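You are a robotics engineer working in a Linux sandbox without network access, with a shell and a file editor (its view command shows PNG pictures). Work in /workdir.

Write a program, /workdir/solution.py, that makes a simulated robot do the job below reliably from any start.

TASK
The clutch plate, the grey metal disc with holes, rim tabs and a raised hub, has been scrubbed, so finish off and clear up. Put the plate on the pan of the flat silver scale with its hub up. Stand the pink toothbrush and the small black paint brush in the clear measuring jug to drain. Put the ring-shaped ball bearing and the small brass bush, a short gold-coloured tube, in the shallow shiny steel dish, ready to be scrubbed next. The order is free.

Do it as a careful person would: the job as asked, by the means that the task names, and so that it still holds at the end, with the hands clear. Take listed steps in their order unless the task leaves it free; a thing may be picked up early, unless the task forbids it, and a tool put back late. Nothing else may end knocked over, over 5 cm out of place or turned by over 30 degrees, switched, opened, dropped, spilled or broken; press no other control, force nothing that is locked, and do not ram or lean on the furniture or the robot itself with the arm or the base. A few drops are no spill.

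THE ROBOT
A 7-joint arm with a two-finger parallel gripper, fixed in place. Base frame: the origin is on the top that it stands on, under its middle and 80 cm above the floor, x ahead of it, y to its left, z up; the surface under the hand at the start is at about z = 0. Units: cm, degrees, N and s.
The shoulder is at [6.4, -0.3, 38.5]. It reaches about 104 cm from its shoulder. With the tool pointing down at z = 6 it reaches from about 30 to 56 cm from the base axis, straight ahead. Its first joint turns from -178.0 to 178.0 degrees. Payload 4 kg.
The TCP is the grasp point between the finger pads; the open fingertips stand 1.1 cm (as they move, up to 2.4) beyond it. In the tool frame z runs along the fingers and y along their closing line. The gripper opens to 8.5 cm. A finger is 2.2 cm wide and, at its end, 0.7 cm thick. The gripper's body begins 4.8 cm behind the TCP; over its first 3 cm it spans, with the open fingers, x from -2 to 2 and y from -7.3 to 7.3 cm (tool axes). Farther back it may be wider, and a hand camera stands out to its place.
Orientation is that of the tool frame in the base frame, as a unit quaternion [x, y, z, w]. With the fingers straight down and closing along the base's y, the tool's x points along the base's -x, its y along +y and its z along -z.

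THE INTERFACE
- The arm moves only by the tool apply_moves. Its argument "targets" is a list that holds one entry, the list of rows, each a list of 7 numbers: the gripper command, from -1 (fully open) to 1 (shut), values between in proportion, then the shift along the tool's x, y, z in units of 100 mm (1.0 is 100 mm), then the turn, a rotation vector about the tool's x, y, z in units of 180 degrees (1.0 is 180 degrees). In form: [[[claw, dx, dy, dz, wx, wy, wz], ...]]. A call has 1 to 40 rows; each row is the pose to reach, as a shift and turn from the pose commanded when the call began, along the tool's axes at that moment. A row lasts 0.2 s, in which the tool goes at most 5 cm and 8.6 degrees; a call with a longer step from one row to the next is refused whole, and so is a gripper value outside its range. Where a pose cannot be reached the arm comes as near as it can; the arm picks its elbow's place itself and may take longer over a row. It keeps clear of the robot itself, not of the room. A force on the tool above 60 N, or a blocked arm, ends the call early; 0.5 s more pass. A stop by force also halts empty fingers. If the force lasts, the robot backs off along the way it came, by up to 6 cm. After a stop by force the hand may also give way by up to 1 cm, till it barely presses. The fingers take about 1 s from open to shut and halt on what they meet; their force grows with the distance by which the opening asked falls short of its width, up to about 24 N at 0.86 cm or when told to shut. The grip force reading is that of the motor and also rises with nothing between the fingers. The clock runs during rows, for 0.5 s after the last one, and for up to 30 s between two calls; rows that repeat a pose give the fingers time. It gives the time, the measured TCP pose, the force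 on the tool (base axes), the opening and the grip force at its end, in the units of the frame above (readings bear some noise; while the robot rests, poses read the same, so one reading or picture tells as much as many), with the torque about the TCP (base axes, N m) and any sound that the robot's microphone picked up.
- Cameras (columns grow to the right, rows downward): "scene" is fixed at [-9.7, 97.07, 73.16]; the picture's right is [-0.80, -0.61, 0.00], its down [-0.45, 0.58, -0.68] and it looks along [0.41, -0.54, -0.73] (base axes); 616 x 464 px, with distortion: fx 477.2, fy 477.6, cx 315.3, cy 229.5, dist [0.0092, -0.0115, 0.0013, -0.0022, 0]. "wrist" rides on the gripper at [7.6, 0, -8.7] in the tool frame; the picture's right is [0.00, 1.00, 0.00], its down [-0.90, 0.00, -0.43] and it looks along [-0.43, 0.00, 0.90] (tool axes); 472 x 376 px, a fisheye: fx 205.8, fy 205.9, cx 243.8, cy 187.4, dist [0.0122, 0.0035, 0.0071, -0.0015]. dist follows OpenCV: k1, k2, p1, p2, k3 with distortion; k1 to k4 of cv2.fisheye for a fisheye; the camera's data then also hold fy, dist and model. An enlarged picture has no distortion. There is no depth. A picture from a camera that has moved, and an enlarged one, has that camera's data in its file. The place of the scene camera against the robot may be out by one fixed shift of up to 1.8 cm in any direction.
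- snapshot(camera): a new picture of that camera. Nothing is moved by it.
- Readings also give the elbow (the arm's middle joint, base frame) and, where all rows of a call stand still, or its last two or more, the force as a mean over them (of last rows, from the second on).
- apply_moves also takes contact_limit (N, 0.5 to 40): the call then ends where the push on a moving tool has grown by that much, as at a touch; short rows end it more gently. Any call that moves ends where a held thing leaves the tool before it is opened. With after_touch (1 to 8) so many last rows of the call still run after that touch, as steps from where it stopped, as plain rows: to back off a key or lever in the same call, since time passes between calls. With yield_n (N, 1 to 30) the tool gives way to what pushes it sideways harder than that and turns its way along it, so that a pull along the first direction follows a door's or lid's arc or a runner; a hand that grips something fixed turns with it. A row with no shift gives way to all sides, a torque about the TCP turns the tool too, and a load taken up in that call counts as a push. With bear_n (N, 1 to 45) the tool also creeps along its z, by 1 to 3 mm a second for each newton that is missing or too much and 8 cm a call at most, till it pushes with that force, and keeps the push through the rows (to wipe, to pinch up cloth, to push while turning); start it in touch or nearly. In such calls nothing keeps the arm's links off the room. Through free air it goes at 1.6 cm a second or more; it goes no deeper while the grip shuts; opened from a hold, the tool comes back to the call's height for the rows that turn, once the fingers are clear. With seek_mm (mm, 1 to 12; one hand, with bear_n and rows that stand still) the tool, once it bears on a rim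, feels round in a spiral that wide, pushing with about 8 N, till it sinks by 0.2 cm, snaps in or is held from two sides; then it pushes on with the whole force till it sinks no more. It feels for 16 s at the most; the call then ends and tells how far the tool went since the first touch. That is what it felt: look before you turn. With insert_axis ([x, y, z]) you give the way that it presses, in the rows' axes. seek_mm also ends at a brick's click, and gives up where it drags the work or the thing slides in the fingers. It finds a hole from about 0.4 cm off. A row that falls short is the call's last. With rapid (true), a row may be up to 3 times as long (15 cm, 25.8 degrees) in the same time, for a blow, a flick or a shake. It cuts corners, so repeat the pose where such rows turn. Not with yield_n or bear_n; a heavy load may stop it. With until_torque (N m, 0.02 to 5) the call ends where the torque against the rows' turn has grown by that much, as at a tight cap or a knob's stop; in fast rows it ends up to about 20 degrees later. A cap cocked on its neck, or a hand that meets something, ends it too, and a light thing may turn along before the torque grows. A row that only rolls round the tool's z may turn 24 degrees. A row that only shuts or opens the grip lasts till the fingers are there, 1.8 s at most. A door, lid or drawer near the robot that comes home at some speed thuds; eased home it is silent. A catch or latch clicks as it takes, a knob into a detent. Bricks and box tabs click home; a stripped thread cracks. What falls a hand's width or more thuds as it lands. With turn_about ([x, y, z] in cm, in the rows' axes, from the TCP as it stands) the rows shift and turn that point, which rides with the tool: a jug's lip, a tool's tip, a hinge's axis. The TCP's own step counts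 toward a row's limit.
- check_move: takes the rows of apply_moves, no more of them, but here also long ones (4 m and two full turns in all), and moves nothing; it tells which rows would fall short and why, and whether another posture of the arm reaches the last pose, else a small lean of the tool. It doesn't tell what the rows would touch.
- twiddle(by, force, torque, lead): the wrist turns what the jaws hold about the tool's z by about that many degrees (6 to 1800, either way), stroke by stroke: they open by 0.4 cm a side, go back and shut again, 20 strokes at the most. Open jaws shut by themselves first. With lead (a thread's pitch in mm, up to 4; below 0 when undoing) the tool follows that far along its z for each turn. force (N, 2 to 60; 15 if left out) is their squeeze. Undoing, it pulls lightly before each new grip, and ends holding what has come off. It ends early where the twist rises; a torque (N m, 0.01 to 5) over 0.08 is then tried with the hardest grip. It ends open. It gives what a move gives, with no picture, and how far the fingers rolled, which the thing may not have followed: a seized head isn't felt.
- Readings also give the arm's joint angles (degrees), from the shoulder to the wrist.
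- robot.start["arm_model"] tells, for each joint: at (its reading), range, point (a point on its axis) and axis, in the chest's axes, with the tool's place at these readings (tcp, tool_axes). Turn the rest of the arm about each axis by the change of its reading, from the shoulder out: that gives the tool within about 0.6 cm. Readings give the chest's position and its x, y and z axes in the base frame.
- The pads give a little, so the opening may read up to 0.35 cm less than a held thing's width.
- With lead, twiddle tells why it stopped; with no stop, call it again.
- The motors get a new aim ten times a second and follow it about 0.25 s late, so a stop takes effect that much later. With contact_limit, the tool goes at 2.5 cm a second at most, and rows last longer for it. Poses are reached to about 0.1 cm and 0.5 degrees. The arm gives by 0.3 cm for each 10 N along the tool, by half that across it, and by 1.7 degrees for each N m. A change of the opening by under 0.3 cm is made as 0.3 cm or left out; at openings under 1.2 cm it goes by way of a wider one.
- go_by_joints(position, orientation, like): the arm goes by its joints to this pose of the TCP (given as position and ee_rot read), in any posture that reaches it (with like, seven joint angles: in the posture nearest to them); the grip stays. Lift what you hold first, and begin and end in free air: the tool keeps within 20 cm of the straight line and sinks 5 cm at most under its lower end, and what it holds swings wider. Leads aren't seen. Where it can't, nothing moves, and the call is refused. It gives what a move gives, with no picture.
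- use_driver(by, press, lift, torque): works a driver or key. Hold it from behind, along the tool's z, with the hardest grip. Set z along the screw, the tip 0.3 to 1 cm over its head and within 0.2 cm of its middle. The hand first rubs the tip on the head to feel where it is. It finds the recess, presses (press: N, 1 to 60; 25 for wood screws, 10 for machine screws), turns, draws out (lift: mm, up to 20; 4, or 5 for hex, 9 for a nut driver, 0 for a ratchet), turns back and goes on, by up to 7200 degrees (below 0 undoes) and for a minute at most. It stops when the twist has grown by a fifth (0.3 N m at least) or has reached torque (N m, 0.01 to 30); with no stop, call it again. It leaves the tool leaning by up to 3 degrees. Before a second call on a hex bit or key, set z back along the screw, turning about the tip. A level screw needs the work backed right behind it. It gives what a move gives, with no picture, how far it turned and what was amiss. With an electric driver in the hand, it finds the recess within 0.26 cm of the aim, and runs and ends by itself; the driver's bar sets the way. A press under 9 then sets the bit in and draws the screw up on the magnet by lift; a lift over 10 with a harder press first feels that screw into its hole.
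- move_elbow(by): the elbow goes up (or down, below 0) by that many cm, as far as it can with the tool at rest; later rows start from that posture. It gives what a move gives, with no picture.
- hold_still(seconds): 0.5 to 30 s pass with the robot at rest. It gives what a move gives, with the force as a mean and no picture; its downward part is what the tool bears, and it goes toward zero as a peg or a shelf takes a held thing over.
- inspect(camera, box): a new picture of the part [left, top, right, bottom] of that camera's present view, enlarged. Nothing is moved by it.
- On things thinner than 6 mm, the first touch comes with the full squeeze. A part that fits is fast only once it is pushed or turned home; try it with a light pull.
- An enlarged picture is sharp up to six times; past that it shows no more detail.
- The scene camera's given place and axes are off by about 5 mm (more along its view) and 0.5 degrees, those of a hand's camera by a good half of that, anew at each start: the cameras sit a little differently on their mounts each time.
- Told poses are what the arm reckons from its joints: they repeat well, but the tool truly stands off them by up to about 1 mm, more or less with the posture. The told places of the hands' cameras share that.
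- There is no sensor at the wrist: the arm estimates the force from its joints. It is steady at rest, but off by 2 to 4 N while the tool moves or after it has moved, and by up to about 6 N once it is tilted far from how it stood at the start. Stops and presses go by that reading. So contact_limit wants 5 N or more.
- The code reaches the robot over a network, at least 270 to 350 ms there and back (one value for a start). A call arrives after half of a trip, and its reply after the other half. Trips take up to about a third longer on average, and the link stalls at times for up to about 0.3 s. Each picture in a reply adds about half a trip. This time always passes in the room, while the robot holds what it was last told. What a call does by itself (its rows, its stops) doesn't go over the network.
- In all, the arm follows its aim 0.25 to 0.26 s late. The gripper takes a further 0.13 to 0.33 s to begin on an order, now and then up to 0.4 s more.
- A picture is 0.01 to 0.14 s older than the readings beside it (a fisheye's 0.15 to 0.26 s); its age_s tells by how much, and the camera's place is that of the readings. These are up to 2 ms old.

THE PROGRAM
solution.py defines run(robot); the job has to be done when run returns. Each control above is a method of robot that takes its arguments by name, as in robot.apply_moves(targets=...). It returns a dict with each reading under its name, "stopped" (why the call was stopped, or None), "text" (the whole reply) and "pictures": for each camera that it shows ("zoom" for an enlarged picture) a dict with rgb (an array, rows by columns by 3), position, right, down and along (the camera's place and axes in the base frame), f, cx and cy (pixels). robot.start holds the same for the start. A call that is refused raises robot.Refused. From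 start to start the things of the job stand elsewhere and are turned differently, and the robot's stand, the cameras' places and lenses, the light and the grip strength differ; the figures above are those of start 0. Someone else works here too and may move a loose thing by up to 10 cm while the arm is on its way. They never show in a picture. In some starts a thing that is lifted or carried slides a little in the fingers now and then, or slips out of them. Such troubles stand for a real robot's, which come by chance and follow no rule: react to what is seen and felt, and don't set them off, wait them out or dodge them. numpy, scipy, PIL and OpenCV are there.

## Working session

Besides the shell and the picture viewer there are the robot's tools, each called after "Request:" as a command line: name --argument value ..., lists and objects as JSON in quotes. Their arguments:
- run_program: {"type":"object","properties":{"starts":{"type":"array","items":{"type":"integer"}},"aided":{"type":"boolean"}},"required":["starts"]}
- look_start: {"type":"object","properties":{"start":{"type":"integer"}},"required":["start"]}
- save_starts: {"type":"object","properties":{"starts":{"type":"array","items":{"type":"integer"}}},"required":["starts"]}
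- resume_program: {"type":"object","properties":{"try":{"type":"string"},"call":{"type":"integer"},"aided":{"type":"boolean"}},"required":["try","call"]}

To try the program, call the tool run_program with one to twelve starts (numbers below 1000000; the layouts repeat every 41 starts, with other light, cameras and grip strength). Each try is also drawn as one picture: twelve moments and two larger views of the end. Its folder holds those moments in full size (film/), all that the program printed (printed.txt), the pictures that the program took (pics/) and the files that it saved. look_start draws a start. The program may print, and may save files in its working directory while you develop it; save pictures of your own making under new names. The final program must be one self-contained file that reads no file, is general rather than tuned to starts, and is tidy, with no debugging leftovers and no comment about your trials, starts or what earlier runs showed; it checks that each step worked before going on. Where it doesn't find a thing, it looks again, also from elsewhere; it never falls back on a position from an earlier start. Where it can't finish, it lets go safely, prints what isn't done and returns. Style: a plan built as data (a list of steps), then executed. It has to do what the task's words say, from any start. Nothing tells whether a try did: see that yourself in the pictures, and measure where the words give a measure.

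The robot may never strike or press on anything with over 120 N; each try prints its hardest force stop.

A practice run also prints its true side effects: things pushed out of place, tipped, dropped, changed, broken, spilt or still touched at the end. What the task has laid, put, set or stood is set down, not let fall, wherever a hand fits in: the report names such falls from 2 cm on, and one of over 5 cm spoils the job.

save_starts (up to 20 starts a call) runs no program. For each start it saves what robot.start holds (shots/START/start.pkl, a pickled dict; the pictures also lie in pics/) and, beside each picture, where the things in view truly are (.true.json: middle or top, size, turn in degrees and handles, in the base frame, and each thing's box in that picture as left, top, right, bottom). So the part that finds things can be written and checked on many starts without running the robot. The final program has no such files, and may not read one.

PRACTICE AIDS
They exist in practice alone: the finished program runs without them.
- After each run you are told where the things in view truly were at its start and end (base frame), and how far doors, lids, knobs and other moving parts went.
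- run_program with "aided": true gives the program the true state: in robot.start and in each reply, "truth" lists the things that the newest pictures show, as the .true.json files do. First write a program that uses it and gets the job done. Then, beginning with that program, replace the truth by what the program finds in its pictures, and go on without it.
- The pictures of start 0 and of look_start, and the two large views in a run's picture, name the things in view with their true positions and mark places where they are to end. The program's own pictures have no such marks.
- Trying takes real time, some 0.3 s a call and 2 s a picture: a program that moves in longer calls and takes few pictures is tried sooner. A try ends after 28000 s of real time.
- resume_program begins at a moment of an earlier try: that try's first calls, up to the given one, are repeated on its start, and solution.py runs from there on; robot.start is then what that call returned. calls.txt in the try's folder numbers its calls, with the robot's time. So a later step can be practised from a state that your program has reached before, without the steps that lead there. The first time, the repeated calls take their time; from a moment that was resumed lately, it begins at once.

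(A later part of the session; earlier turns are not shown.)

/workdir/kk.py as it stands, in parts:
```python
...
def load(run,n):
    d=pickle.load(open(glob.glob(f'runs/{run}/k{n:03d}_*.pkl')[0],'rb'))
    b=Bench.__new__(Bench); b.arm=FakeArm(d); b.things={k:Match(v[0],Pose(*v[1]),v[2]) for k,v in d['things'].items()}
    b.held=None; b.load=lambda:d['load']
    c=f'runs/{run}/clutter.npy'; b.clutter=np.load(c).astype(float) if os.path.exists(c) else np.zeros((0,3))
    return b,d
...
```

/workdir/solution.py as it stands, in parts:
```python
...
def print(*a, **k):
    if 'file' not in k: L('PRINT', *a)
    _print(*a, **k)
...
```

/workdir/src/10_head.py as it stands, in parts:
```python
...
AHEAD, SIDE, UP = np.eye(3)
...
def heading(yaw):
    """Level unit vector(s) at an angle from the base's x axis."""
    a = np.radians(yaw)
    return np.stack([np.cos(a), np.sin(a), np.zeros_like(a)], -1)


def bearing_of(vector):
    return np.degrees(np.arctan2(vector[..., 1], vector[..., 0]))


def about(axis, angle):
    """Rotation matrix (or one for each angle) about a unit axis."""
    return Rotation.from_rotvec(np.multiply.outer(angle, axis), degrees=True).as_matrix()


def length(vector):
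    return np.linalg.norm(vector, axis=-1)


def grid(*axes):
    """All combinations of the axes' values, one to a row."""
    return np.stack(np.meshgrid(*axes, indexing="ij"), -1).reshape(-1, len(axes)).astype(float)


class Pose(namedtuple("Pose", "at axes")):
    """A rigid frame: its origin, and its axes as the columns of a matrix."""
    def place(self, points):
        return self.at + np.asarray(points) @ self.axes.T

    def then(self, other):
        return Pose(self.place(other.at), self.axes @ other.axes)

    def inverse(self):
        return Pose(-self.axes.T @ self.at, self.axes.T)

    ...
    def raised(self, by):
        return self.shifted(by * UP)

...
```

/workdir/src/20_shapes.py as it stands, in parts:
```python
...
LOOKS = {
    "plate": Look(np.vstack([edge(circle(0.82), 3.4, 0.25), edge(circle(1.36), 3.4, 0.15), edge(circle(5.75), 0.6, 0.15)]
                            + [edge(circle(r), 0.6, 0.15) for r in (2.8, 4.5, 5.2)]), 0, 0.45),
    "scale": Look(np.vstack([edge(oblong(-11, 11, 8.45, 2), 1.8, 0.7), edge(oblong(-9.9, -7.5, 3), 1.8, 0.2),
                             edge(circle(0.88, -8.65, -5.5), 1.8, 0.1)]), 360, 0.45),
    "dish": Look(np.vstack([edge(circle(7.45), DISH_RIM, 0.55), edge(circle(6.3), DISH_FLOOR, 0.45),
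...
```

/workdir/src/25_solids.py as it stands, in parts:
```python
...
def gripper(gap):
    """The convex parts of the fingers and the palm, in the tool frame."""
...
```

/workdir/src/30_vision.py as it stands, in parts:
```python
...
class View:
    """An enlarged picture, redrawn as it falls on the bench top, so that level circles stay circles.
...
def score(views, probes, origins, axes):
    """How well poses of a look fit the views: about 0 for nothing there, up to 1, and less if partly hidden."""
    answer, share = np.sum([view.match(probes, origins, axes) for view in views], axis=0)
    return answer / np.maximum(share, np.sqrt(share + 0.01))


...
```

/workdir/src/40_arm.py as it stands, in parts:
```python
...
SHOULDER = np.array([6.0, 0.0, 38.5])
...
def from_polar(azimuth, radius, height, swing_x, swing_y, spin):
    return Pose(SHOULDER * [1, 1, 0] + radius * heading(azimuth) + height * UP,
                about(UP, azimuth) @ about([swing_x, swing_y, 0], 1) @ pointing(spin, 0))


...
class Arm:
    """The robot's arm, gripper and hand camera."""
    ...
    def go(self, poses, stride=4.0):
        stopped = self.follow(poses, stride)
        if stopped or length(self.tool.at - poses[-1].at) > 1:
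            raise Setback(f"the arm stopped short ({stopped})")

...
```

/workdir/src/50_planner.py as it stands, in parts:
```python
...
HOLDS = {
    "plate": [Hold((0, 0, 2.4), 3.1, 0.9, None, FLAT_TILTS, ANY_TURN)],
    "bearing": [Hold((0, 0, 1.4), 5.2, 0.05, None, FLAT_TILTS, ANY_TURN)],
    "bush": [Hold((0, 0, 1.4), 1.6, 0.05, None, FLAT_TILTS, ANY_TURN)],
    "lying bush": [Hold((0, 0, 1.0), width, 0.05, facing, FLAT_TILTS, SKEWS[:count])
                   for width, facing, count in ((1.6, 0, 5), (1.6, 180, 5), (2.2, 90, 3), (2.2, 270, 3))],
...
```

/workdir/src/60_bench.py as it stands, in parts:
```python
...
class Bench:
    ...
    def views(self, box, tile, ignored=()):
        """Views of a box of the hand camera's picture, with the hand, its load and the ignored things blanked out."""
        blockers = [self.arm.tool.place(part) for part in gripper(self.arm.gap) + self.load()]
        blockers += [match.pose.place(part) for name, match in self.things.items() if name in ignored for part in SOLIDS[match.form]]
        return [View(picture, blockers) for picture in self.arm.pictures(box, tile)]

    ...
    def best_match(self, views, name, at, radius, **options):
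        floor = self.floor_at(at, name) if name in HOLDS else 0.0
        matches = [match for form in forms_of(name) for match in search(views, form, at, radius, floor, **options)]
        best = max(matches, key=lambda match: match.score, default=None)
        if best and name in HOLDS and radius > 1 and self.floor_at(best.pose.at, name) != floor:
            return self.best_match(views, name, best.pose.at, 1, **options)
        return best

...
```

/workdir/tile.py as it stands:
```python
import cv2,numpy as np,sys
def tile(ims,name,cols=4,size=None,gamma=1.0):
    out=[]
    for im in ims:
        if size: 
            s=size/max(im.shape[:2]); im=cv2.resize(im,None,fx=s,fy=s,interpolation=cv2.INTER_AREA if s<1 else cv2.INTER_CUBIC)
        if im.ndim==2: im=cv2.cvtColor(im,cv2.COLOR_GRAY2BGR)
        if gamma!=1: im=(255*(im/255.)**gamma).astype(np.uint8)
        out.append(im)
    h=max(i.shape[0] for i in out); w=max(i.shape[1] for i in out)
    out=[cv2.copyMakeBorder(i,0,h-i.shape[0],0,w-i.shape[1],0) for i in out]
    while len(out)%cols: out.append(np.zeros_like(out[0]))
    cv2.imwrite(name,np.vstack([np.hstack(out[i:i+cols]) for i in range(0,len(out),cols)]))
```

```bash
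cd /workdir && head -30 runs/016_start50/log.txt | cut -c1-330; cat lg.sh; cat sub.py; head -40 runs/016_start57/log.txt | cut -c1-200
```

```text
[  1     0s cpu   1]   CHECK would fall short: row 8, 9, 10, 11, 12, 13, 14, 15, 16, 17, 18, 19, 20, 21, 22, 23, 24 (row 8: joint 6, 7 at its end (1 is at the shoulder); short by 0.7 cm and 3.0 degrees; another posture of the arm reaches the last pose)
[  2     0s cpu   1]   CHECK would fall short: row 8, 9, 10, 11, 12, 13, 14, 15, 16, 17, 18, 19, 20, 21, 22, 23, 24 (row 8: joint 6, 7 at its end (1 is at the shoulder); short by 0.9 cm and 4.0 degrees; another posture of the arm reaches the last pose)
[  3     0s cpu   1]   CHECK would fall short: row 8, 9, 10, 11, 12, 13, 14, 15, 16, 17, 18, 19, 20, 21, 22, 23, 24 (row 8: joint 6, 7 at its end (1 is at the shoulder); short by 1.1 cm and 5.0 degrees; another posture of the arm reaches the last pose)
[  4     0s cpu   1]   CHECK would fall short: row 9, 10, 11, 12, 13, 14, 15, 16, 17, 18, 19, 20, 21, 22, 23, 24, 25 (row 9: joint 6, 7 at its end (1 is at the shoulder); short by 1.3 cm and 7.0 degrees; another posture of the arm reaches the last pose)
[  5     0s cpu   1]   CHECK would fall short: row 9, 10, 11, 12, 13, 14, 15, 16, 17, 18, 19, 20, 21, 22, 23, 24, 25, 26 (row 9: joint 6, 7 at its end (1 is at the shoulder); short by 0.7 cm and 3.0 degrees; another posture of the arm reaches the last pose)
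[  5     0s cpu   1] route to [-40.0, 46.0, 46.0, 0.0, -13.0, 0.0] None
[  5     0s cpu   1] PRINT Setback: there is no free way.
[  7     5s cpu   1]   move 4 [45.8,-4.3,42.0] gap 8.53 0N Fz -0.1 j [121,-44,80,91,44,96,141] 
[  8     6s cpu   1]   move 3 [45.8,-4.2,42.0] gap 8.53 0N Fz 0.0 j [121,-44,80,91,44,96,141] 
[  9     8s cpu   1]   move 4 [45.8,-4.2,42.0] gap 8.53 0N Fz -0.2 j [121,-44,80,91,44,96,141] 
[ 10     8s cpu   1]   CHECK would fall short: row 8, 9, 10, 11, 12, 13, 14, 15, 16, 17, 18, 19, 20, 21, 22, 23, 24 (row 8: joint 6, 7 at its end (1 is at the shoulder); short by 0.7 cm and 3.0 degrees; another posture of the arm reaches the last pose)
[ 11     8s cpu   1]   CHECK would fall short: row 8, 9, 10, 11, 12, 13, 14, 15, 16, 17, 18, 19, 20, 21, 22, 23, 24 (row 8: joint 6, 7 at its end (1 is at the shoulder); short by 0.9 cm and 4.0 degrees; another posture of the arm reaches the last pose)
[ 12     8s cpu   1]   CHECK would fall short: row 8, 9, 10, 11, 12, 13, 14, 15, 16, 17, 18, 19, 20, 21, 22, 23, 24 (row 8: joint 6, 7 at its end (1 is at the shoulder); short by 1.1 cm and 5.0 degrees; another posture of the arm reaches the last pose)
[ 13     8s cpu   1]   CHECK would fall short: row 9, 10, 11, 12, 13, 14, 15, 16, 17, 18, 19, 20, 21, 22, 23, 24, 25 (row 9: joint 6, 7 at its end (1 is at the shoulder); short by 1.3 cm and 7.0 degrees; another posture of the arm reaches the last pose)
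[ 14     8s cpu   1]   CHECK would fall short: row 9, 10, 11, 12, 13, 14, 15, 16, 17, 18, 19, 20, 21, 22, 23, 24, 25, 26 (row 9: joint 6, 7 at its end (1 is at the shoulder); short by 0.7 cm and 3.0 degrees; another posture of the arm reaches the last pose)
[ 14     8s cpu   1] route to [-40.0, 46.0, 46.0, 0.0, -13.0, 0.0] None
[ 14     8s cpu   1] PRINT Setback: there is no free way.
[ 16    13s cpu   1]   move 4 [45.8,-4.2,42.0] gap 8.53 0N Fz 0.0 j [121,-44,80,91,44,96,141] 
[ 17    14s cpu   1]   move 3 [45.8,-4.3,42.0] gap 8.53 0N Fz 0.0 j [121,-44,80,91,44,96,141] 
[ 18    16s cpu   1]   move 4 [45.8,-4.2,42.0] gap 8.53 0N Fz 0.2 j [121,-44,80,91,44,96,141] 
[ 19    16s cpu   1]   CHECK would fall short: row 8, 9, 10, 11, 12, 13, 14, 15, 16, 17, 18, 19, 20, 21, 22, 23, 24 (row 8: joint 6, 7 at its end (1 is at the shoulder); short by 0.7 cm and 3.0 degrees; another posture of the arm reaches the last pose)
[ 20    16s cpu   1]   CHECK would fall short: row 8, 9, 10, 11, 12, 13, 14, 15, 16, 17, 18, 19, 20, 21, 22, 23, 24 (row 8: joint 6, 7 at its end (1 is at the shoulder); short by 0.9 cm and 4.0 degrees; another posture of the arm reaches the last pose)
[ 21    16s cpu   1]   CHECK would fall short: row 8, 9, 10, 11, 12, 13, 14, 15, 16, 17, 18, 19, 20, 21, 22, 23, 24 (row 8: joint 6, 7 at its end (1 is at the shoulder); short by 1.1 cm and 5.0 degrees; another posture of the arm reaches the last pose)
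[ 22    16s cpu   1]   CHECK would fall short: row 9, 10, 11, 12, 13, 14, 15, 16, 17, 18, 19, 20, 21, 22, 23, 24, 25 (row 9: joint 6, 7 at its end (1 is at the shoulder); short by 1.3 cm and 7.0 degrees; another posture of the arm reaches the last pose)
[ 23    16s cpu   1]   CHECK would fall short: row 9, 10, 11, 12, 13, 14, 15, 16, 17, 18, 19, 20, 21, 22, 23, 24, 25, 26 (row 9: joint 6, 7 at its end (1 is at the shoulder); short by 0.7 cm and 3.0 degrees; another posture of the arm reaches the last pose)
[ 23    16s cpu   1] route to [-40.0, 46.0, 46.0, 0.0, -13.0, 0.0] None
[ 23    16s cpu   1] PRINT Setback: there is no free way.
[ 25    21s cpu   1]   move 4 [45.8,-4.3,42.0] gap 8.53 0N Fz 0.0 j [121,-44,80,91,44,96,141] 
[ 26    22s cpu   1]   move 3 [45.8,-4.3,42.0] gap 8.53 0N Fz 0.0 j [121,-44,80,91,44,96,141] 
[ 27    24s cpu   1]   move 4 [45.8,-4.2,42.0] gap 8.53 0N Fz -0.2 j [121,-44,80,91,44,96,141] 
#!/bin/bash
# compact log: lg.sh RUN [pattern]
grep -E "${2:-PRINT|STOP|CHOICE|TRUTH|INHAND|in hand|standing|CHECK|Trace}" /workdir/runs/$1/log.txt | sed -E 's/ cpu *[0-9]+//; s/ j \[[^]]*\]//; s/  +/ /g; s/, /,/g' | cut -c1-${3:-170}
def sub(f,*pairs):
    f='/workdir/src/'+f; s=open(f).read()
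    for a,b in zip(pairs[::2],pairs[1::2]):
        assert a in s,(f,a); s=s.replace(a,b)
    open(f,'w').write(s)
[  1     0s cpu   0] route to [-21.0, 46.0, 46.0, 0.0, -13.0, 0.0] (33, 'top', 46)
[  2     5s cpu   0]   move 19 [49.0,-4.0,45.4] gap 8.53 0N Fz 2.2 j [-41,17,-49,84,14,78,68] 
[  3     9s cpu   0]   move 18 [49.4,-16.8,45.9] gap 8.53 0N Fz 1.9 j [-42,13,-27,85,7,70,-6] 
[  8     9s cpu   1] route to [-8.0, 46.0, 46.0, 0.0, -13.0, 0.0] (6, 'top', 46)
[  9    14s cpu   1]   move 8 [52.0,-6.5,45.8] gap 8.53 0N Fz 1.3 j [-34,14,-34,85,10,71,-8] 
[ 14    14s cpu   1] route to [5.0, 46.0, 46.0, 0.0, -13.0, 0.0] (6, 'top', 46)
[ 15    20s cpu   1]   move 8 [52.3,3.9,45.9] gap 8.53 0N Fz 1.9 j [-24,15,-38,84,11,71,-9] 
[ 20    20s cpu   2] route to [18.0, 46.0, 46.0, 0.0, -13.0, 0.0] (6, 'top', 46)
[ 21    25s cpu   2]   move 8 [50.3,14.3,45.9] gap 8.53 0N Fz 1.1 j [-15,16,-44,84,14,72,-12] 
[ 26    25s cpu   2] route to [31.0, 46.0, 46.0, 0.0, -13.0, 0.0] (6, 'top', 46)
[ 27    30s cpu   2]   move 8 [45.9,23.9,45.9] gap 8.53 0N Fz 2.5 j [-5,16,-48,85,15,71,-13] 
[ 32    30s cpu   3] route to [44.0, 46.0, 46.0, 0.0, -13.0, 0.0] (6, 'top', 46)
[ 33    35s cpu   3]   move 8 [39.5,32.2,45.8] gap 8.53 0N Fz 1.6 j [6,18,-53,84,18,72,-15] 
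[ 38    35s cpu   3] route to [57.0, 46.0, 46.0, 0.0, -13.0, 0.0] (6, 'top', 46)
[ 39    40s cpu   3]   move 8 [31.4,39.0,45.9] gap 8.53 0N Fz 2.0 j [17,19,-56,84,19,73,-17] 
[ 44    40s cpu   4] route to [58.0, 28.0, 41.0, 0.0, -0.0, 0.0] (8, 'top', 46)
[ 45    46s cpu   4]   move 10 [21.2,24.0,41.4] gap 8.53 0N Fz 1.9 j [-3,-3,-56,107,-2,75,5] 
[ 48    46s cpu   4] route to [38.0, 28.0, 41.0, 0.0, -0.0, 0.0] (5, 'top', 41)
[ 49    50s cpu   4]   move 7 [28.4,17.4,41.3] gap 8.53 0N Fz 2.1 j [-11,-2,-46,107,-1,75,3] 
[ 52    50s cpu   5] route to [18.0, 28.0, 41.0, 0.0, -0.0, 0.0] (5, 'top', 41)
[ 53    54s cpu   5]   move 7 [33.0,8.7,41.4] gap 8.53 0N Fz 2.7 j [-20,-2,-35,107,-2,75,3] 
[ 56    54s cpu   5] route to [-2.0, 28.0, 41.0, 0.0, -0.0, 0.0] (5, 'top', 41)
[ 57    58s cpu   5]   move 7 [34.3,-1.0,41.4] gap 8.53 0N Fz 1.3 j [-28,-2,-25,107,-1,75,2] 
[ 60    58s cpu   5] route to [-22.0, 28.0, 41.0, 0.0, -0.0, 0.0] (5, 'top', 41)
[ 61    62s cpu   5]   move 7 [32.4,-10.7,41.3] gap 8.53 0N Fz 0.9 j [-37,-2,-14,107,0,75,1] 
[ 64    62s cpu  41] route to [10.0, 65.0, 30.0, 0.0, -10.0, 0.0] (18, 'top', 41)
[ 65    98s cpu  41]   move 20 [69.5,11.5,30.3] gap 8.53 0N Fz 1.4 j [-2,46,-26,61,21,67,-12] 
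[ 69    98s cpu  44] match 1 r 12 scale 0.91 at [72.7, 12.0, 0.0] yaw -45 | err [-0.16, 0.04] yaw 0 z 1.8 tilt None
[ 70    98s cpu  98] route to [-21.0, 40.0, 30.0, 0.0, -10.0, 0.0] (15, 'top', 30)
[ 71   134s cpu  98]   move 17 [43.6,-14.6,30.3] gap 8.53 0N Fz 1.3 j [-40,15,-22,112,8,44,-8] 
[ 75   134s cpu 100] match 2 r 12 toothbrush 0.98 at [46.5, -15.5, 0.0] yaw 80 | err [-0.06, 0.17] yaw 0 z 0.7 tilt 3
[ 75   134s cpu 100] survey (['dish', 'bush', 'bearing', 'scale', 'plate', 'jug', 'paint brush', 'toothbrush'],) clutter 2888
[ 75   134s cpu 100]     dish 0.96 at [54.5, 29.8, 0.0] yaw 0 | err [-0.25, 0.0] yaw -75 z 2.1 tilt 0
[ 75   134s cpu 100]     bush 0.91 at [42.8, 20.2, 0.0] yaw 0 | err [-0.27, -0.03] yaw 89 z 1.1 tilt 0
[ 75   134s cpu 100]     bearing 0.83 at [45.7, 14.8, 0.0] yaw 0 | err [-0.29, 0.04] yaw -25 z 0.8 tilt 0
[ 75   134s cpu 100]     scale 0.91 at [72.7, 12.0, 0.0] yaw -45 | err [-0.16, 0.04] yaw 0 z 1.8 tilt None
[ 75   134s cpu 100]     plate 0.74 at [58.0, 1.1, 0.0] yaw 0 | err [-0.19, -0.02] yaw -163 z 1.7 tilt 0
[ 75   134s cpu 100]     jug 0.64 at [29.8, -9.0, 0.0] yaw -122 | err [-0.26, -0.1] yaw -1 z 7.3 tilt 0
[ 75   134s cpu 100]     paint brush 0.67 at [64.5, -20.2, 0.0] yaw -151 | err [-0.36, 0.18] yaw 1 z 0.7 tilt 0
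[ 75   134s cpu 100]     toothbrush 0.98 at [46.5, -15.5, 0.0] yaw 80 | err [-0.06, 0.17] yaw 0 z 0.7 tilt 3
```

```bash
cd /workdir && grep -v "  move" runs/016_start8/log.txt | cut -c1-190 | sed -n 60,140p
```

```text
[181   343s cpu 124] route to [59.0, 67.0, 30.0, -0.0, -10.0, -0.0] (8, 'top', 30)
[186   346s cpu 126] match 23 r 12 scale 0.84 at [43.3, 59.9, 0.0] yaw -1 | err [0.28, -0.07] yaw -1 z 1.8 tilt None
[187   346s cpu 126] match 24 r 2 plate 0.69 at [44.4, 60.0, 1.8] yaw 0 | err [0.07, 0.16] yaw 5 z 3.5 tilt 0
[187   346s cpu 135] CHOICE paint brush STAGING cost 0.21 tilt 0 at [-2.8, 0.0, 2.4] width 4.0
[188   346s cpu 135] route to [32.0, 66.0, 12.0, 0.0, -0.0, 66.0] (13, 'top', 30)
[191   365s cpu 136] match 25 r 1.5 paint brush 0.55 at [62.5, 32.5, 0.0] yaw -83 | err [-0.1, -0.19] yaw -1 z 0.7 tilt 0
[197   370s cpu 136] match 26 r 1.5 paint brush 0.57 at [62.6, 32.5, 0.0] yaw -82 | err [0.03, -0.17] yaw 0 z 0.7 tilt 0
[202   382s cpu 136] route to [46.0, 59.0, 5.0, 0.0, -0.0, 14.0] (8, 'top', 7)
[203   384s cpu 136] PRINT Setback: the arm stopped short (stopped in row 7: the held thing left the tool; the commanded pose is now the measured one).
[208   394s cpu 136] route to [43.0, 54.0, 30.0, -0.0, -10.0, -0.0] (8, 'top', 30)
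[213   397s cpu 139] match 27 r 12 paint brush 0.62 at [54.1, 36.9, 0.0] yaw -99 | err [-0.19, -0.06] yaw 0 z 0.7 tilt 0
[213   397s cpu 145] CHOICE paint brush final cost 0.14 tilt 30 at [7.4, -0.0, 2.8] width 2.3
[214   397s cpu 145] route to [27.0, 52.0, 13.0, 24.0, -18.0, 54.0] (12, 'top', 30)
[216   412s cpu 145] match 28 r 1.5 paint brush 0.72 at [54.3, 36.8, 0.0] yaw -100 | err [0.04, -0.16] yaw -1 z 0.7 tilt 0
[222   417s cpu 146] match 29 r 1.5 paint brush 0.63 at [54.3, 36.8, 0.0] yaw -100 | err [-0.01, -0.18] yaw -1 z 0.7 tilt 0
[227   430s cpu 154] route to [19.0, 23.0, 34.0, -31.0, 35.0, 41.0] (23, 'top', 34)
[231   446s cpu 155] match 30 r 1.5 jug 0.46 at [28.8, 7.7, 0.0] yaw -92 | err [-0.19, -0.29] yaw -2 z 7.3 tilt 0
[233   446s cpu 156] in hand 31 ([-0.11, -0.15, -0.66], [0.0, -6.0, -0.0])
[236   451s cpu 156] match 32 r 1.5 jug 0.55 at [28.8, 7.7, 0.0] yaw -103 | err [-0.16, -0.27] yaw -13 z 7.3 tilt 0
[237   451s cpu 163] route to [17.0, 23.0, 34.0, -28.0, 30.0, 43.0] (3, 'top', 34)
[240   461s cpu 163] match 33 r 1.5 jug 0.54 at [28.8, 7.8, 0.0] yaw -109 | err [-0.16, -0.24] yaw -19 z 7.3 tilt 0
[242   461s cpu 165] in hand 34 ([0.0, -0.0, 0.0], [0.0, 0.0, 0.0])
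[245   466s cpu 165] match 35 r 1.5 jug 0.53 at [28.8, 7.7, 0.0] yaw -112 | err [-0.19, -0.27] yaw -22 z 7.3 tilt 0
[252   486s cpu 165] route to [19.0, 28.0, 37.0, 0.0, -0.0, -0.0] (14, 'top', 37)
[255   491s cpu 169] match 36 r 12 jug 0.50 at [29.1, 8.0, 0.0] yaw -92 | err [0.06, 0.01] yaw -2 z 7.3 tilt 0
[256   491s cpu 169] route to [-6.0, 28.0, 37.0, 0.0, -0.0, -0.0] (6, 'top', 37)
[259   499s cpu 169] route to [45.0, 28.0, 37.0, 0.0, -0.0, -0.0] (10, 'top', 37)
[261   503s cpu 171] standing 37 paint brush 0.67 at [26.9, 5.3, 8.4] yaw -120 lean 20 | err [-0.48, -0.42] yaw 0 z 8.8 tilt 70
[261   503s cpu 174] CHOICE toothbrush final cost 0.53 tilt 30 at [8.0, -0.0, 2.8] width 1.5
[262   503s cpu 174] route to [48.0, 45.0, 13.0, -29.0, 7.0, -104.0] (21, 'top', 37)
[264   514s cpu 174] match 38 r 1.5 toothbrush 0.94 at [43.8, 22.1, 0.0] yaw 125 | err [-0.29, 0.23] yaw 0 z 0.7 tilt 3
[270   519s cpu 175] match 39 r 1.5 toothbrush 0.96 at [43.8, 22.2, 0.0] yaw 125 | err [-0.31, 0.31] yaw -0 z 0.7 tilt 3
[275   532s cpu 178] route to [21.0, 26.0, 35.0, 54.0, 8.0, -81.0] (26, 'top', 35)
[279   544s cpu 178] match 40 r 1.5 jug 0.45 at [28.9, 8.0, 0.0] yaw -88 | err [-0.11, 0.03] yaw 2 z 7.3 tilt 0
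[281   544s cpu 180] in hand 41 ([-0.22, -0.0, -0.18], [0.0, -1.5, -0.0])
[284   549s cpu 181] match 42 r 1.5 jug 0.45 at [28.9, 8.0, 0.0] yaw -88 | err [-0.14, 0.03] yaw 2 z 7.3 tilt 0
[291   569s cpu 181] route to [19.0, 28.0, 37.0, 0.0, -0.0, -0.0] (21, 'top', 37)
[294   575s cpu 185] match 43 r 12 jug 0.49 at [29.1, 8.0, 0.0] yaw -92 | err [0.06, 0.03] yaw -2 z 7.3 tilt 0
[295   575s cpu 185] route to [-6.0, 28.0, 37.0, 0.0, -0.0, -0.0] (6, 'top', 37)
[298   583s cpu 185] route to [45.0, 28.0, 37.0, 0.0, -0.0, -0.0] (10, 'top', 37)
[300   588s cpu 187] standing 44 toothbrush 0.87 at [30.1, 9.5, 8.2] yaw 110 lean 32 | err [0.11, 0.19] yaw -1 z 8.4 tilt 56
[301   588s cpu 187] route to [77.0, 66.0, 30.0, -0.0, -10.0, -0.0] (18, 'top', 37)
[303   595s cpu 187] match 45 r 12 dish 0.95 at [21.3, 67.2, 0.0] yaw 0 | err [0.08, 0.08] yaw 78 z 2.1 tilt 0
[304   595s cpu 188] match 46 r 6 bush 0.93 at [20.2, 63.2, 1.4] yaw 0 | err [-0.02, 0.13] yaw 27 z 2.5 tilt 0
[305   595s cpu 188] route to [77.0, 66.0, 30.0, -0.0, -10.0, -0.0] (3, 'top', 30)
[307   599s cpu 188] match 47 r 12 dish 0.94 at [21.3, 67.2, 0.0] yaw 0 | err [0.1, 0.13] yaw 78 z 2.1 tilt 0
[308   599s cpu 188] match 48 r 6 bearing 0.99 at [21.7, 68.0, 1.4] yaw 0 | err [0.03, 0.03] yaw 54 z 2.2 tilt 0
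[309   599s cpu 188] route to [58.0, 67.0, 30.0, -0.0, -10.0, -0.0] (9, 'top', 30)
[314   604s cpu 191] match 49 r 12 scale 0.84 at [43.3, 59.9, 0.0] yaw -1 | err [0.3, -0.07] yaw -1 z 1.8 tilt None
[315   604s cpu 191] match 50 r 2 plate 0.67 at [44.4, 59.9, 1.8] yaw 0 | err [0.12, 0.13] yaw 5 z 3.5 tilt 0
[316   604s cpu 191] route to [19.0, 28.0, 37.0, 0.0, -0.0, -0.0] (20, 'top', 37)
[319   615s cpu 195] match 51 r 12 jug 0.48 at [29.1, 8.0, 0.0] yaw -92 | err [0.09, 0.03] yaw -2 z 7.3 tilt 0
[320   615s cpu 195] route to [-6.0, 28.0, 37.0, 0.0, -0.0, -0.0] (6, 'top', 37)
[323   623s cpu 195] route to [45.0, 28.0, 37.0, 0.0, -0.0, -0.0] (10, 'top', 37)
[325   627s cpu 197] standing 52 paint brush 0.69 at [27.0, 5.3, 8.4] yaw -121 lean 20 | err [-0.41, -0.41] yaw -1 z 8.8 tilt 70
[326   627s cpu 197] route to [19.0, 28.0, 37.0, 0.0, -0.0, -0.0] (6, 'top', 37)
[329   632s cpu 201] match 53 r 12 jug 0.50 at [29.1, 8.0, 0.0] yaw -92 | err [0.06, 0.03] yaw -2 z 7.3 tilt 0
[330   632s cpu 201] route to [-6.0, 28.0, 37.0, 0.0, -0.0, -0.0] (6, 'top', 37)
[333   640s cpu 202] route to [45.0, 28.0, 37.0, 0.0, -0.0, -0.0] (10, 'top', 37)
[335   645s cpu 203] standing 54 toothbrush 0.86 at [30.1, 9.5, 8.2] yaw 110 lean 32 | err [0.1, 0.19] yaw -1 z 8.4 tilt 56
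[335   645s cpu 203] PRINT Done: put the brass bush in the steel dish
[335   645s cpu 203] PRINT Done: put the ball bearing in the steel dish
[335   645s cpu 203] PRINT Done: put the clutch plate on the scale's pan, hub up
[335   645s cpu 203] PRINT Done: stand the paint brush in the jug
[335   645s cpu 203] PRINT Done: stand the toothbrush in the jug
```

```bash
cd /workdir && cp solution.py /tmp/solution_dev_bak.py && cat src/10_head.py src/20_shapes.py src/25_solids.py src/30_vision.py src/40_arm.py > solution.py && cat >> solution.py <<'E'

def run(robot):
    arm = Arm(robot)
    print(np.round(robot.start["joint angles"]))
    arm.go([arm.tool.raised(46 - arm.tool.at[2])])
    az = float(bearing_of(arm.tool.at - SHOULDER))
    pose = from_polar(az, 42, 46, 0, 0, 0)
    try:
        r = robot.go_by_joints(position=pose.at.tolist(), orientation=Rotation.from_matrix(pose.axes).as_quat().tolist(), like=[az, 12, 0, 85, 0, 83, 0])
        print(r["text"])
    except robot.Refused as e:
        print("REFUSED", e)
E
```

```text
(no output)
```

Request:
run_program --starts '[50,59,11,5]'

```text
start 50: the program ran to its end; ended at 10 s after 2 calls; force stops 0; side effects: none; picture: runs/017_start50/film.png
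truly, at the start (base frame, cm): clutch plate middle [54.0, 13.3, 1.7], turned -27.0 degrees; parts scale pan top [81.2, 17.8, 1.8], turned -135.0 degrees; toothbrush middle [53.7, -8.6, 0.7], turned 80.0 degrees; measuring jug middle [32.2, -8.8, 7.3], turned -135.0 degrees; oil brush middle [82.7, -6.2, 0.7], turned -118.0 degrees; ball bearing middle [35.4, 6.6, 0.8], turned -57.0 degrees; bolt dish middle [61.7, 34.4, 2.1], turned 74.0 degrees; brass bush middle [45.3, 2.0, 1.1], turned -141.0 degrees
truly, at the end (base frame, cm): clutch plate middle [54.0, 13.3, 1.7], turned -27.0 degrees; parts scale pan top [81.2, 17.8, 1.8], turned -135.0 degrees; toothbrush middle [53.7, -8.6, 0.7], turned 80.0 degrees; measuring jug middle [32.2, -8.8, 7.3], turned -135.0 degrees; oil brush middle [82.7, -6.2, 0.7], turned -118.0 degrees; ball bearing middle [35.4, 6.6, 0.8], turned -57.0 degrees; bolt dish middle [61.7, 34.4, 2.1], turned 74.0 degrees; brass bush middle [45.3, 2.0, 1.1], turned -141.0 degrees
[121. -44.  80.  91.  44.  96. 141.]
clock: 9.4
position: [47.74, -4.52, 46.0]
ee_rot: [0.999, -0.052, 0.001, -0.001]
force: [0.6, -0.3, -0.4]
moment: [0.04, 0.16, -0.05]
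finger_gap: 8.53
gripper_force: 0.1
joint angles: [-4.3, 14.5, 2.8, 79.7, -0.8, 85.8, 1.2]
elbow: [16.5, -1.3, 79.2]
chest position: [-0.01, -0.01, 38.47]
chest axes: [[1.0, 0.0, 0.0], [0.0, 1.0, 0.0], [0.0, 0.0, 1.0]]

start 59: the program ran to its end; ended at 9 s after 2 calls; force stops 0; side effects: none; picture: runs/017_start59/film.png
truly, at the start (base frame, cm): clutch plate middle [46.5, 42.4, 1.7], turned 101.0 degrees; parts scale pan top [44.8, 60.0, 1.8], turned -90.0 degrees; toothbrush middle [44.1, 21.9, 0.7], turned 125.0 degrees; measuring jug middle [29.0, 6.5, 7.3], turned -90.0 degrees; oil brush middle [61.8, 28.4, 0.7], turned -117.0 degrees; ball bearing middle [25.4, 46.1, 0.8], turned -72.0 degrees; bolt dish middle [18.3, 65.0, 2.1], turned 134.0 degrees; brass bush middle [29.9, 33.7, 1.1], turned 98.0 degrees
truly, at the end (base frame, cm): clutch plate middle [46.5, 42.4, 1.7], turned 101.0 degrees; parts scale pan top [44.8, 60.0, 1.8], turned -90.0 degrees; toothbrush middle [44.1, 21.9, 0.7], turned 125.0 degrees; measuring jug middle [29.0, 6.5, 7.3], turned -90.0 degrees; oil brush middle [61.8, 28.4, 0.7], turned -117.0 degrees; ball bearing middle [25.4, 46.1, 0.8], turned -72.0 degrees; bolt dish middle [18.3, 65.0, 2.1], turned 134.0 degrees; brass bush middle [29.9, 33.7, 1.1], turned 98.0 degrees; 14 mm T wrench middle [82.7, 2.1, 21.1], turned -90.0 degrees
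[-43.  32. -88.  83.  32.  95. 139.]
clock: 9.3
position: [47.57, 5.67, 45.97]
ee_rot: [0.998, 0.067, -0.001, 0.002]
force: [-1.9, 1.4, 0.4]
moment: [-0.21, -0.34, -0.03]
finger_gap: 8.53
gripper_force: 0.1
joint angles: [9.7, 14.6, 2.6, 79.5, -0.4, 85.9, 0.6]
elbow: [16.59, 1.31, 79.19]
chest position: [0.01, 0.01, 38.48]
chest axes: [[1.0, 0.0, 0.0], [0.0, 1.0, 0.0], [0.0, 0.0, 1.0]]

start 11: the program ran to its end; ended at 11 s after 2 calls; force stops 0; side effects: none; picture: runs/017_start11/film.png
truly, at the start (base frame, cm): clutch plate middle [53.7, 15.1, 1.7], turned -61.0 degrees; parts scale pan top [88.2, 24.9, 1.8], turned -135.0 degrees; toothbrush middle [60.8, -1.5, 0.7], turned 80.0 degrees; measuring jug middle [32.7, -2.2, 7.3], turned -142.0 degrees; oil brush middle [88.0, -6.9, 0.7], turned 51.0 degrees; ball bearing middle [57.8, 31.8, 0.8], turned 38.0 degrees; bolt dish middle [74.0, 48.2, 2.1], turned 108.0 degrees; brass bush middle [59.7, 24.5, 1.1], turned -38.0 degrees; fan cowl middle [38.2, -24.0, 2.3], turned -105.0 degrees; exhaust stub middle [77.7, -28.3, 7.5], turned -135.0 degrees
truly, at the end (base frame, cm): clutch plate middle [53.7, 15.1, 1.7], turned -61.0 degrees; parts scale pan top [88.2, 24.9, 1.8], turned -135.0 degrees; toothbrush middle [60.8, -1.5, 0.7], turned 80.0 degrees; measuring jug middle [32.7, -2.2, 7.3], turned -142.0 degrees; oil brush middle [88.0, -6.9, 0.7], turned 51.0 degrees; ball bearing middle [57.8, 31.8, 0.8], turned 38.0 degrees; bolt dish middle [74.0, 48.2, 2.1], turned 108.0 degrees; brass bush middle [59.7, 24.5, 1.1], turned -38.0 degrees
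[  20.   27.   47.   87.  -20.   75. -151.]
clock: 10.5
position: [47.41, -7.04, 46.02]
ee_rot: [0.996, -0.085, -0.001, 0.001]
force: [0.6, 0.4, -0.4]
moment: [-0.17, 0.15, -0.16]
finger_gap: 8.53
gripper_force: 0.0
joint angles: [-6.6, 14.6, 4.3, 79.4, -1.0, 86.1, 1.0]
elbow: [16.53, -1.81, 79.18]
chest position: [-0.02, 0.01, 38.51]
chest axes: [[1.0, 0.0, 0.0], [0.0, 1.0, 0.0], [0.0, 0.0, 1.0]]

start 5: the program ran to its end; ended at 7 s after 2 calls; force stops 0; side effects: none; picture: runs/017_start5/film.png
truly, at the start (base frame, cm): clutch plate middle [19.2, -68.4, 1.7], turned -154.0 degrees; parts scale pan top [24.9, -88.2, 1.8], turned 135.0 degrees; toothbrush middle [-1.5, -60.8, 0.7], turned -10.0 degrees; measuring jug middle [0.8, -36.9, 7.3], turned -47.0 degrees; oil brush middle [1.9, -81.0, 0.7], turned -129.0 degrees; ball bearing middle [29.6, -61.2, 0.8], turned 64.0 degrees; bolt dish middle [47.6, -77.1, 2.1], turned -51.0 degrees; brass bush middle [14.1, -45.6, 1.1], turned -100.0 degrees; fan cowl middle [-24.0, -38.2, 2.3], turned 165.0 degrees
truly, at the end (base frame, cm): clutch plate middle [19.2, -68.4, 1.7], turned -154.0 degrees; parts scale pan top [24.9, -88.2, 1.8], turned 135.0 degrees; toothbrush middle [-1.5, -60.8, 0.7], turned -10.0 degrees; measuring jug middle [0.8, -36.9, 7.3], turned -47.0 degrees; oil brush middle [1.9, -81.0, 0.7], turned -129.0 degrees; ball bearing middle [29.6, -61.2, 0.8], turned 64.0 degrees; bolt dish middle [47.6, -77.1, 2.1], turned -51.0 degrees; brass bush middle [14.1, -45.6, 1.1], turned -100.0 degrees
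[-97.  23.   5.  84.  -2.  73. -78.]
clock: 6.7
position: [-1.47, -41.34, 45.98]
ee_rot: [-0.642, 0.767, -0.001, -0.002]
force: [1.5, 2.3, -0.5]
moment: [-0.4, 0.09, 0.24]
finger_gap: 8.51
gripper_force: 0.2
joint angles: [-99.0, 14.5, 1.8, 79.7, -0.3, 85.7, 0.7]
elbow: [3.8, -10.3, 79.2]
chest position: [0.0, 0.01, 38.48]
chest axes: [[1.0, 0.0, 0.0], [0.0, 1.0, 0.0], [0.0, 0.0, 1.0]]
```

```bash
cd /workdir && cat kk.py && cat build.sh && ls runs/01[3-6]*/k*near_{dish,scale,jug}.pkl | wc -l; nproc
```

```text
import pickle,glob,sys,time,os
os.chdir('/workdir')
for f in sorted(glob.glob('src/[0-9]*.py')): exec(open(f).read())
from tile import tile
class FakeArm(Arm):
    def __init__(s,d): s.tool=Pose(*d['tool']); s.gap=d['gap']; s.pics=d['pics']
    def box_round(s,p): return None
    def pictures(s,b,t): return s.pics
def load(run,n):
    d=pickle.load(open(glob.glob(f'runs/{run}/k{n:03d}_*.pkl')[0],'rb'))
    b=Bench.__new__(Bench); b.arm=FakeArm(d); b.things={k:Match(v[0],Pose(*v[1]),v[2]) for k,v in d['things'].items()}
    b.held=None; b.load=lambda:d['load']
    c=f'runs/{run}/clutter.npy'; b.clutter=np.load(c).astype(float) if os.path.exists(c) else np.zeros((0,3))
    return b,d
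def draw(view,probes,pose):
    im=np.clip((view.grey-view.grey[view.seen>0].min())/np.ptp(view.grey[view.seen>0])*255,0,255).astype('u1') if view.seen.any() else view.seen.astype('u1')
    im=cv2.cvtColor(im,cv2.COLOR_GRAY2BGR); im[view.seen==0]//=3
    for (u,v),w in zip(view.pixels(pose.place(probes[:,:3])),probes[:,6:].sum(1)): cv2.circle(im,(int(u),int(v)),1,(0,255,0) if w>0 else (0,0,255),-1)
    return im
#!/bin/bash
cd /workdir
cat src/[0-9]*.py > solution.py
[ "$1" = final ] || cat src/dev.py >> solution.py
python3 -m py_compile solution.py && wc -l solution.py
91
2
```

```bash
cd /workdir && cat > e4.py <<'E'
from kk import *
import re
res={}
for f in sorted(glob.glob('runs/01[4-6]*/k*near_*.pkl')):
    run=f.split('/')[1]; n=int(f.split('/')[2][1:4]); b,d=load(run,n); name=d['name']
    if name not in ('dish','scale','jug'): continue
    known=b.things[name]; views=b.views(None,0)
    m=b.best_match(views,name,known.pose.at,1.5,count=2,yaws=(known.pose.yaw-8,known.pose.yaw+8))
    sp=0
    for r,a in [(3,0),(3,120),(3,240),(6,60),(6,180),(6,300),(10,30),(10,150),(10,270)]:
        at=m.pose.at+r*heading(a)
        k=b.best_match(views,name,at,1.5,count=2,yaws=(known.pose.yaw-8,known.pose.yaw+8))
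        if k and length(k.pose.at-m.pose.at)>1: sp=max(sp,k.score)
    res.setdefault(name,[]).append((round(m.score,2),round(sp,2)))
for k,v in res.items():
    v=np.array(v); print(k,'true',np.sort(v[:,0])[:12],'spur',np.sort(v[:,1])[-8:])
E
time python3 e4.py
```

```text
dish true [0.45 0.45 0.46 0.47 0.5  0.55 0.56 0.58 0.58 0.59 0.59 0.59] spur [0.32 0.33 0.33 0.34 0.34 0.37 0.37 0.4 ]
scale true [0.47 0.48 0.48 0.49 0.5  0.5  0.5  0.51 0.54 0.57 0.62 0.63] spur [0.34 0.35 0.35 0.36 0.37 0.37 0.38 0.43]
jug true [0.42 0.44 0.44 0.44 0.45 0.45 0.45 0.45 0.46 0.46 0.47 0.48] spur [0.17 0.18 0.18 0.18 0.19 0.19 0.2  0.2 ]
real	1m32.820s
user	1m50.968s
sys	0m1.571s
```

```bash
cd /workdir && for r in 016_start8 016_start55 016_start57 015_start39 015_start46 015_start52; do echo $r; grep -E "in hand|INHAND.*/[5-9][0-9]" runs/$r/log.txt | sed -E 's/ cpu *[0-9]+//; s/ j \[[^]]*\]//; s/gap.*INHAND/INHAND/' | cut -c1-150 | head -12; done
```

```text
016_start8
[229   446s]   move 13 [28.3,7.4,33.6] INHAND [-0.12, 0.01, -0.31] tilt 79/77
[233   446s] in hand 31 ([-0.11, -0.15, -0.66], [0.0, -6.0, -0.0])
[234   451s]   move 3 [28.0,6.9,33.9] INHAND [0.07, 0.17, 0.31] tilt 74/77
[238   461s]   move 5 [28.0,6.8,33.9] INHAND [0.08, 0.15, 0.35] tilt 74/77
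[242   461s] in hand 34 ([0.0, -0.0, 0.0], [0.0, 0.0, 0.0])
[243   466s]   move 3 [28.0,6.8,33.9] INHAND [0.08, 0.15, 0.35] tilt 74/77
[246   472s]   move 17cl [28.1,6.9,26.7] INHAND [-0.03, 0.04, -0.04] tilt 76/77
[247   476s]   move 17cl [28.0,7.0,19.3] INHAND [0.08, 0.09, 0.06] tilt 76/77
[248   479s]   move 10cl [28.1,6.9,17.4] INHAND [0.06, 0.08, 0.01] tilt 76/77
[249   481s]   move 4 [28.1,6.9,17.4] INHAND [-0.18, 0.09, -1.35] tilt 70/77
[277   544s]   move 15 [30.5,9.6,34.9] INHAND [-0.35, -0.04, -0.04] tilt 85/85
[281   544s] in hand 41 ([-0.22, -0.0, -0.18], [0.0, -1.5, -0.0])
016_start55
[220   416s]   move 15 [28.2,22.5,33.2] INHAND [0.18, 0.06, 0.07] tilt 77/77
[224   416s] in hand 28 ([0.19, 0.15, 0.51], [0.0, 4.5, -0.0])
[225   422s]   move 3 [27.9,23.0,32.8] INHAND [0.0, -0.11, -0.53] tilt 81/77
[229   431s]   move 13 [28.6,23.1,32.8] INHAND [0.02, -0.12, -0.49] tilt 82/77
[233   440s]   move 5 [28.5,23.0,32.8] INHAND [0.02, -0.16, -0.47] tilt 82/77
[237   440s] in hand 32 ([0.03, -0.0, -0.17], [-0.0, -1.5, -0.0])
[238   446s]   move 3 [28.5,23.0,32.8] INHAND [0.04, -0.11, -0.36] tilt 80/77
[241   451s]   move 17cl [28.5,23.0,25.6] INHAND [0.01, -0.11, -0.31] tilt 80/77
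[242   455s]   move 17cl [28.5,23.1,18.3] INHAND [0.01, -0.17, -0.35] tilt 80/77
[243   458s]   move 11cl [28.5,23.0,16.3] INHAND [0.02, -0.14, -0.3] tilt 80/77
[244   460s]   move 4 [28.5,23.0,16.3] INHAND [-0.02, -0.16, -1.98] tilt 70/77
[276   531s]   move 15 [27.3,24.8,34.8] INHAND [-0.07, 0.06, -0.07] tilt 85/85
016_start57
[207   368s]   move 23 [29.0,-9.0,33.1] INHAND [-0.19, 0.07, -0.01] tilt 77/77
[211   368s] in hand 26 ([-0.02, -0.0, 0.17], [-0.0, 1.5, -0.0])
[212   373s]   move 3 [29.2,-8.8,33.2] INHAND [-0.15, 0.06, -0.14] tilt 78/77
[215   378s]   move 17cl [29.2,-8.9,25.9] INHAND [-0.18, 0.06, -0.12] tilt 78/77
[216   383s]   move 17cl [29.1,-8.8,18.6] INHAND [-0.14, 0.09, -0.11] tilt 79/77
[217   386s]   move 10cl [29.2,-8.9,16.6] INHAND [-0.14, -0.01, -0.19] tilt 79/77
[218   388s]   move 4 [29.2,-8.9,16.6] INHAND [-0.14, 0.08, -1.53] tilt 70/77
[249   455s]   move 17 [32.3,-8.7,34.9] INHAND [-0.03, -0.01, -0.07] tilt 85/85
[253   455s] in hand 33 ([0.0, -0.0, 0.0], [0.0, 0.0, 0.0])
[254   461s]   move 3 [32.7,-8.6,34.8] INHAND [-0.05, 0.05, -0.03] tilt 85/85
[257   466s]   move 17cl [32.6,-8.6,27.5] INHAND [-0.05, 0.06, -0.09] tilt 85/85
[258   471s]   move 17cl [32.7,-8.6,20.3] INHAND [-0.03, 0.04, 0.02] tilt 85/85
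015_start39
[192   374s]   move 13 [39.5,-0.1,33.5] INHAND [-0.31, -0.11, 0.01] tilt 77/77
[196   374s] in hand 20 ([-0.02, -0.02, 0.17], [0.0, 1.5, 1.5])
[197   379s]   move 3 [39.7,0.1,33.6] INHAND [-0.38, -0.09, -0.18] tilt 79/77
[198   383s]   move 17cl [39.6,0.1,26.2] INHAND [-0.36, -0.06, -0.19] tilt 79/77
[199   387s]   move 17cl [39.7,0.1,18.9] INHAND [-0.33, -0.03, -0.18] tilt 79/77
[200   390s]   move 10cl [39.7,0.0,17.1] INHAND [-0.32, -0.09, -0.16] tilt 79/77
[201   393s]   move 4 [39.7,0.0,17.1] INHAND [-0.4, -0.09, -1.61] tilt 70/77
[229   456s]   move 18 [42.0,-4.0,35.0] INHAND [-0.47, 0.09, -0.11] tilt 85/85
[233   456s] in hand 25 ([0.0, 0.3, 0.0], [0.0, 0.0, 0.0])
[234   461s]   move 3 [42.1,-3.8,34.8] INHAND [-0.49, -0.27, -0.09] tilt 85/85
[235   466s]   move 17cl [42.2,-3.8,27.5] INHAND [-0.46, -0.2, -0.1] tilt 85/85
[236   470s]   move 17cl [42.1,-3.8,20.2] INHAND [-0.48, -0.21, -0.11] tilt 86/85
015_start46
[228   394s]   move 14 [0.6,-35.0,33.3] INHAND [-0.25, 0.02, 0.01] tilt 77/77
[232   394s] in hand 29 ([0.03, -0.15, -0.17], [0.0, -1.5, -0.0])
[233   399s]   move 3 [0.2,-35.2,33.7] INHAND [-0.29, 0.14, 0.11] tilt 76/77
[234   403s]   move 17cl [0.2,-35.2,26.3] INHAND [-0.25, 0.13, 0.08] tilt 76/77
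[235   407s]   move 17cl [0.3,-35.2,19.0] INHAND [-0.32, 0.14, 0.13] tilt 76/77
[236   410s]   move 11cl [0.3,-35.2,17.0] INHAND [-0.28, 0.17, 0.1] tilt 76/77
[237   412s]   move 4 [0.3,-35.2,17.0] INHAND [-0.35, 0.18, -1.36] tilt 67/77
[264   476s]   move 18 [-3.3,-37.2,35.3] INHAND [-0.25, 0.05, 0.05] tilt 85/85
[268   476s] in hand 34 ([-0.02, -0.0, 0.18], [0.0, 1.5, -0.0])
[269   481s]   move 3 [-3.6,-37.3,35.1] INHAND [-0.22, 0.06, -0.17] tilt 86/85
[270   485s]   move 17cl [-3.6,-37.2,27.9] INHAND [-0.27, 0.09, -0.14] tilt 86/85
[271   489s]   move 17cl [-3.6,-37.4,20.6] INHAND [-0.23, 0.08, -0.15] tilt 86/85
015_start52
[194   370s]   move 22 [33.2,-2.3,33.3] INHAND [-0.3, -0.25, -0.17] tilt 78/77
[198   370s] in hand 21 ([0.0, -0.02, 0.0], [-0.0, 0.0, 1.5])
[199   375s]   move 3 [33.1,-2.2,33.2] INHAND [-0.26, -0.26, -0.16] tilt 78/77
[200   379s]   move 17cl [33.1,-2.1,25.9] INHAND [-0.27, -0.24, -0.08] tilt 78/77
[201   383s]   move 17cl [33.1,-2.1,18.6] INHAND [-0.21, -0.18, -0.15] tilt 78/77
[202   386s]   move 10cl [33.2,-2.2,16.6] INHAND [-0.19, -0.26, -0.13] tilt 78/77
[203   388s]   move 4 [33.2,-2.2,16.6] INHAND [-0.23, -0.24, -1.34] tilt 70/77
[233   450s]   move 15 [35.4,-0.9,34.8] INHAND [-0.36, 0.03, -0.09] tilt 85/85
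[237   450s] in hand 26 ([0.0, 0.15, 0.0], [0.0, 0.0, 0.0])
[238   455s]   move 3 [35.6,-0.4,34.8] INHAND [-0.38, -0.16, -0.05] tilt 85/85
[239   459s]   move 17cl [35.5,-0.4,27.6] INHAND [-0.31, -0.19, -0.1] tilt 85/85
[240   464s]   move 17cl [35.6,-0.3,20.2] INHAND [-0.37, -0.24, -0.13] tilt 85/85
```

```bash
cd /workdir && cat > e5.py <<'E'
from kk import *
for f in sorted(glob.glob('runs/01[4-6]*/k*held_*.pkl')):
    run=f.split('/')[1]; n=int(f.split('/')[2][1:4]); b,d=load(run,n); name=d['name']
    in_hand=Pose(*d['extra']); expected=b.arm.tool.then(in_hand.inverse())
    blockers=[b.arm.tool.place(p) for p in gripper(b.arm.gap)]
    views=[View(p,blockers,expected) for p in d['pics']]
    pivot=np.array(HOLDS[name][0].point,float)
    out=[]
    for a in (-15,-9,-6,-3,0,3,6,9,15):
        rows=grid(np.arange(-2,2.1,.25),np.arange(-.45,.5,.15),[0],[a],[-1.5,0,1.5])
        axes=about(SIDE,rows[:,3])@about(UP,rows[:,4]); o=pivot+rows[:,:3]-axes@pivot
        s=score(views,LOOKS[name].probes,o,axes)-np.abs(rows)@[.07,.05,0,0,.01]
        out.append(f'{s.max():.2f}')
    print(run,n,name[:5],' '.join(out))
E
python3 e5.py
```

```text
014_start2 19 paint 0.25 0.30 0.33 0.36 0.40 0.31 0.29 0.25 0.22
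014_start2 24 tooth 0.62 0.66 0.76 0.85 0.89 0.68 0.61 0.57 0.56
014_start35 18 paint 0.30 0.30 0.31 0.41 0.43 0.50 0.48 0.36 0.25
014_start35 23 tooth 0.63 0.67 0.66 0.79 0.87 0.77 0.61 0.57 0.58
014_start5 34 paint 0.42 0.51 0.57 0.59 0.58 0.42 0.39 0.37 0.34
014_start5 39 tooth 0.65 0.66 0.75 0.84 0.84 0.67 0.59 0.55 0.57
014_start7 16 paint 0.37 0.50 0.57 0.59 0.55 0.45 0.41 0.37 0.36
014_start7 21 tooth 0.65 0.66 0.72 0.82 0.86 0.68 0.58 0.53 0.53
015_start39 20 paint 0.34 0.42 0.46 0.52 0.49 0.46 0.36 0.28 0.29
015_start39 25 tooth 0.64 0.66 0.76 0.85 0.88 0.68 0.61 0.57 0.57
015_start46 29 paint 0.41 0.45 0.57 0.56 0.59 0.56 0.49 0.42 0.36
015_start46 34 tooth 0.65 0.69 0.70 0.81 0.90 0.84 0.69 0.62 0.55
015_start52 21 paint 0.36 0.40 0.44 0.46 0.60 0.45 0.36 0.31 0.30
015_start52 26 tooth 0.64 0.67 0.75 0.85 0.90 0.73 0.63 0.57 0.54
015_start8 77 paint 0.48 0.57 0.56 0.36 0.34 0.29 0.27 0.24 0.21
015_start8 82 tooth 0.57 0.63 0.76 0.81 0.72 0.58 0.49 0.43 0.44
016_start55 28 paint 0.26 0.32 0.39 0.39 0.41 0.46 0.42 0.30 0.23
016_start55 32 paint 0.32 0.40 0.44 0.48 0.46 0.39 0.29 0.28 0.23
016_start55 39 tooth 0.66 0.68 0.69 0.83 0.90 0.82 0.67 0.59 0.53
016_start57 26 paint 0.33 0.40 0.46 0.46 0.52 0.52 0.33 0.29 0.30
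016_start57 33 tooth 0.66 0.69 0.77 0.87 0.89 0.72 0.64 0.57 0.55
016_start8 31 paint 0.41 0.51 0.68 0.60 0.41 0.34 0.29 0.22 0.24
016_start8 34 paint 0.34 0.41 0.49 0.56 0.68 0.60 0.46 0.34 0.29
016_start8 41 tooth 0.65 0.66 0.80 0.86 0.83 0.65 0.58 0.52 0.49
```

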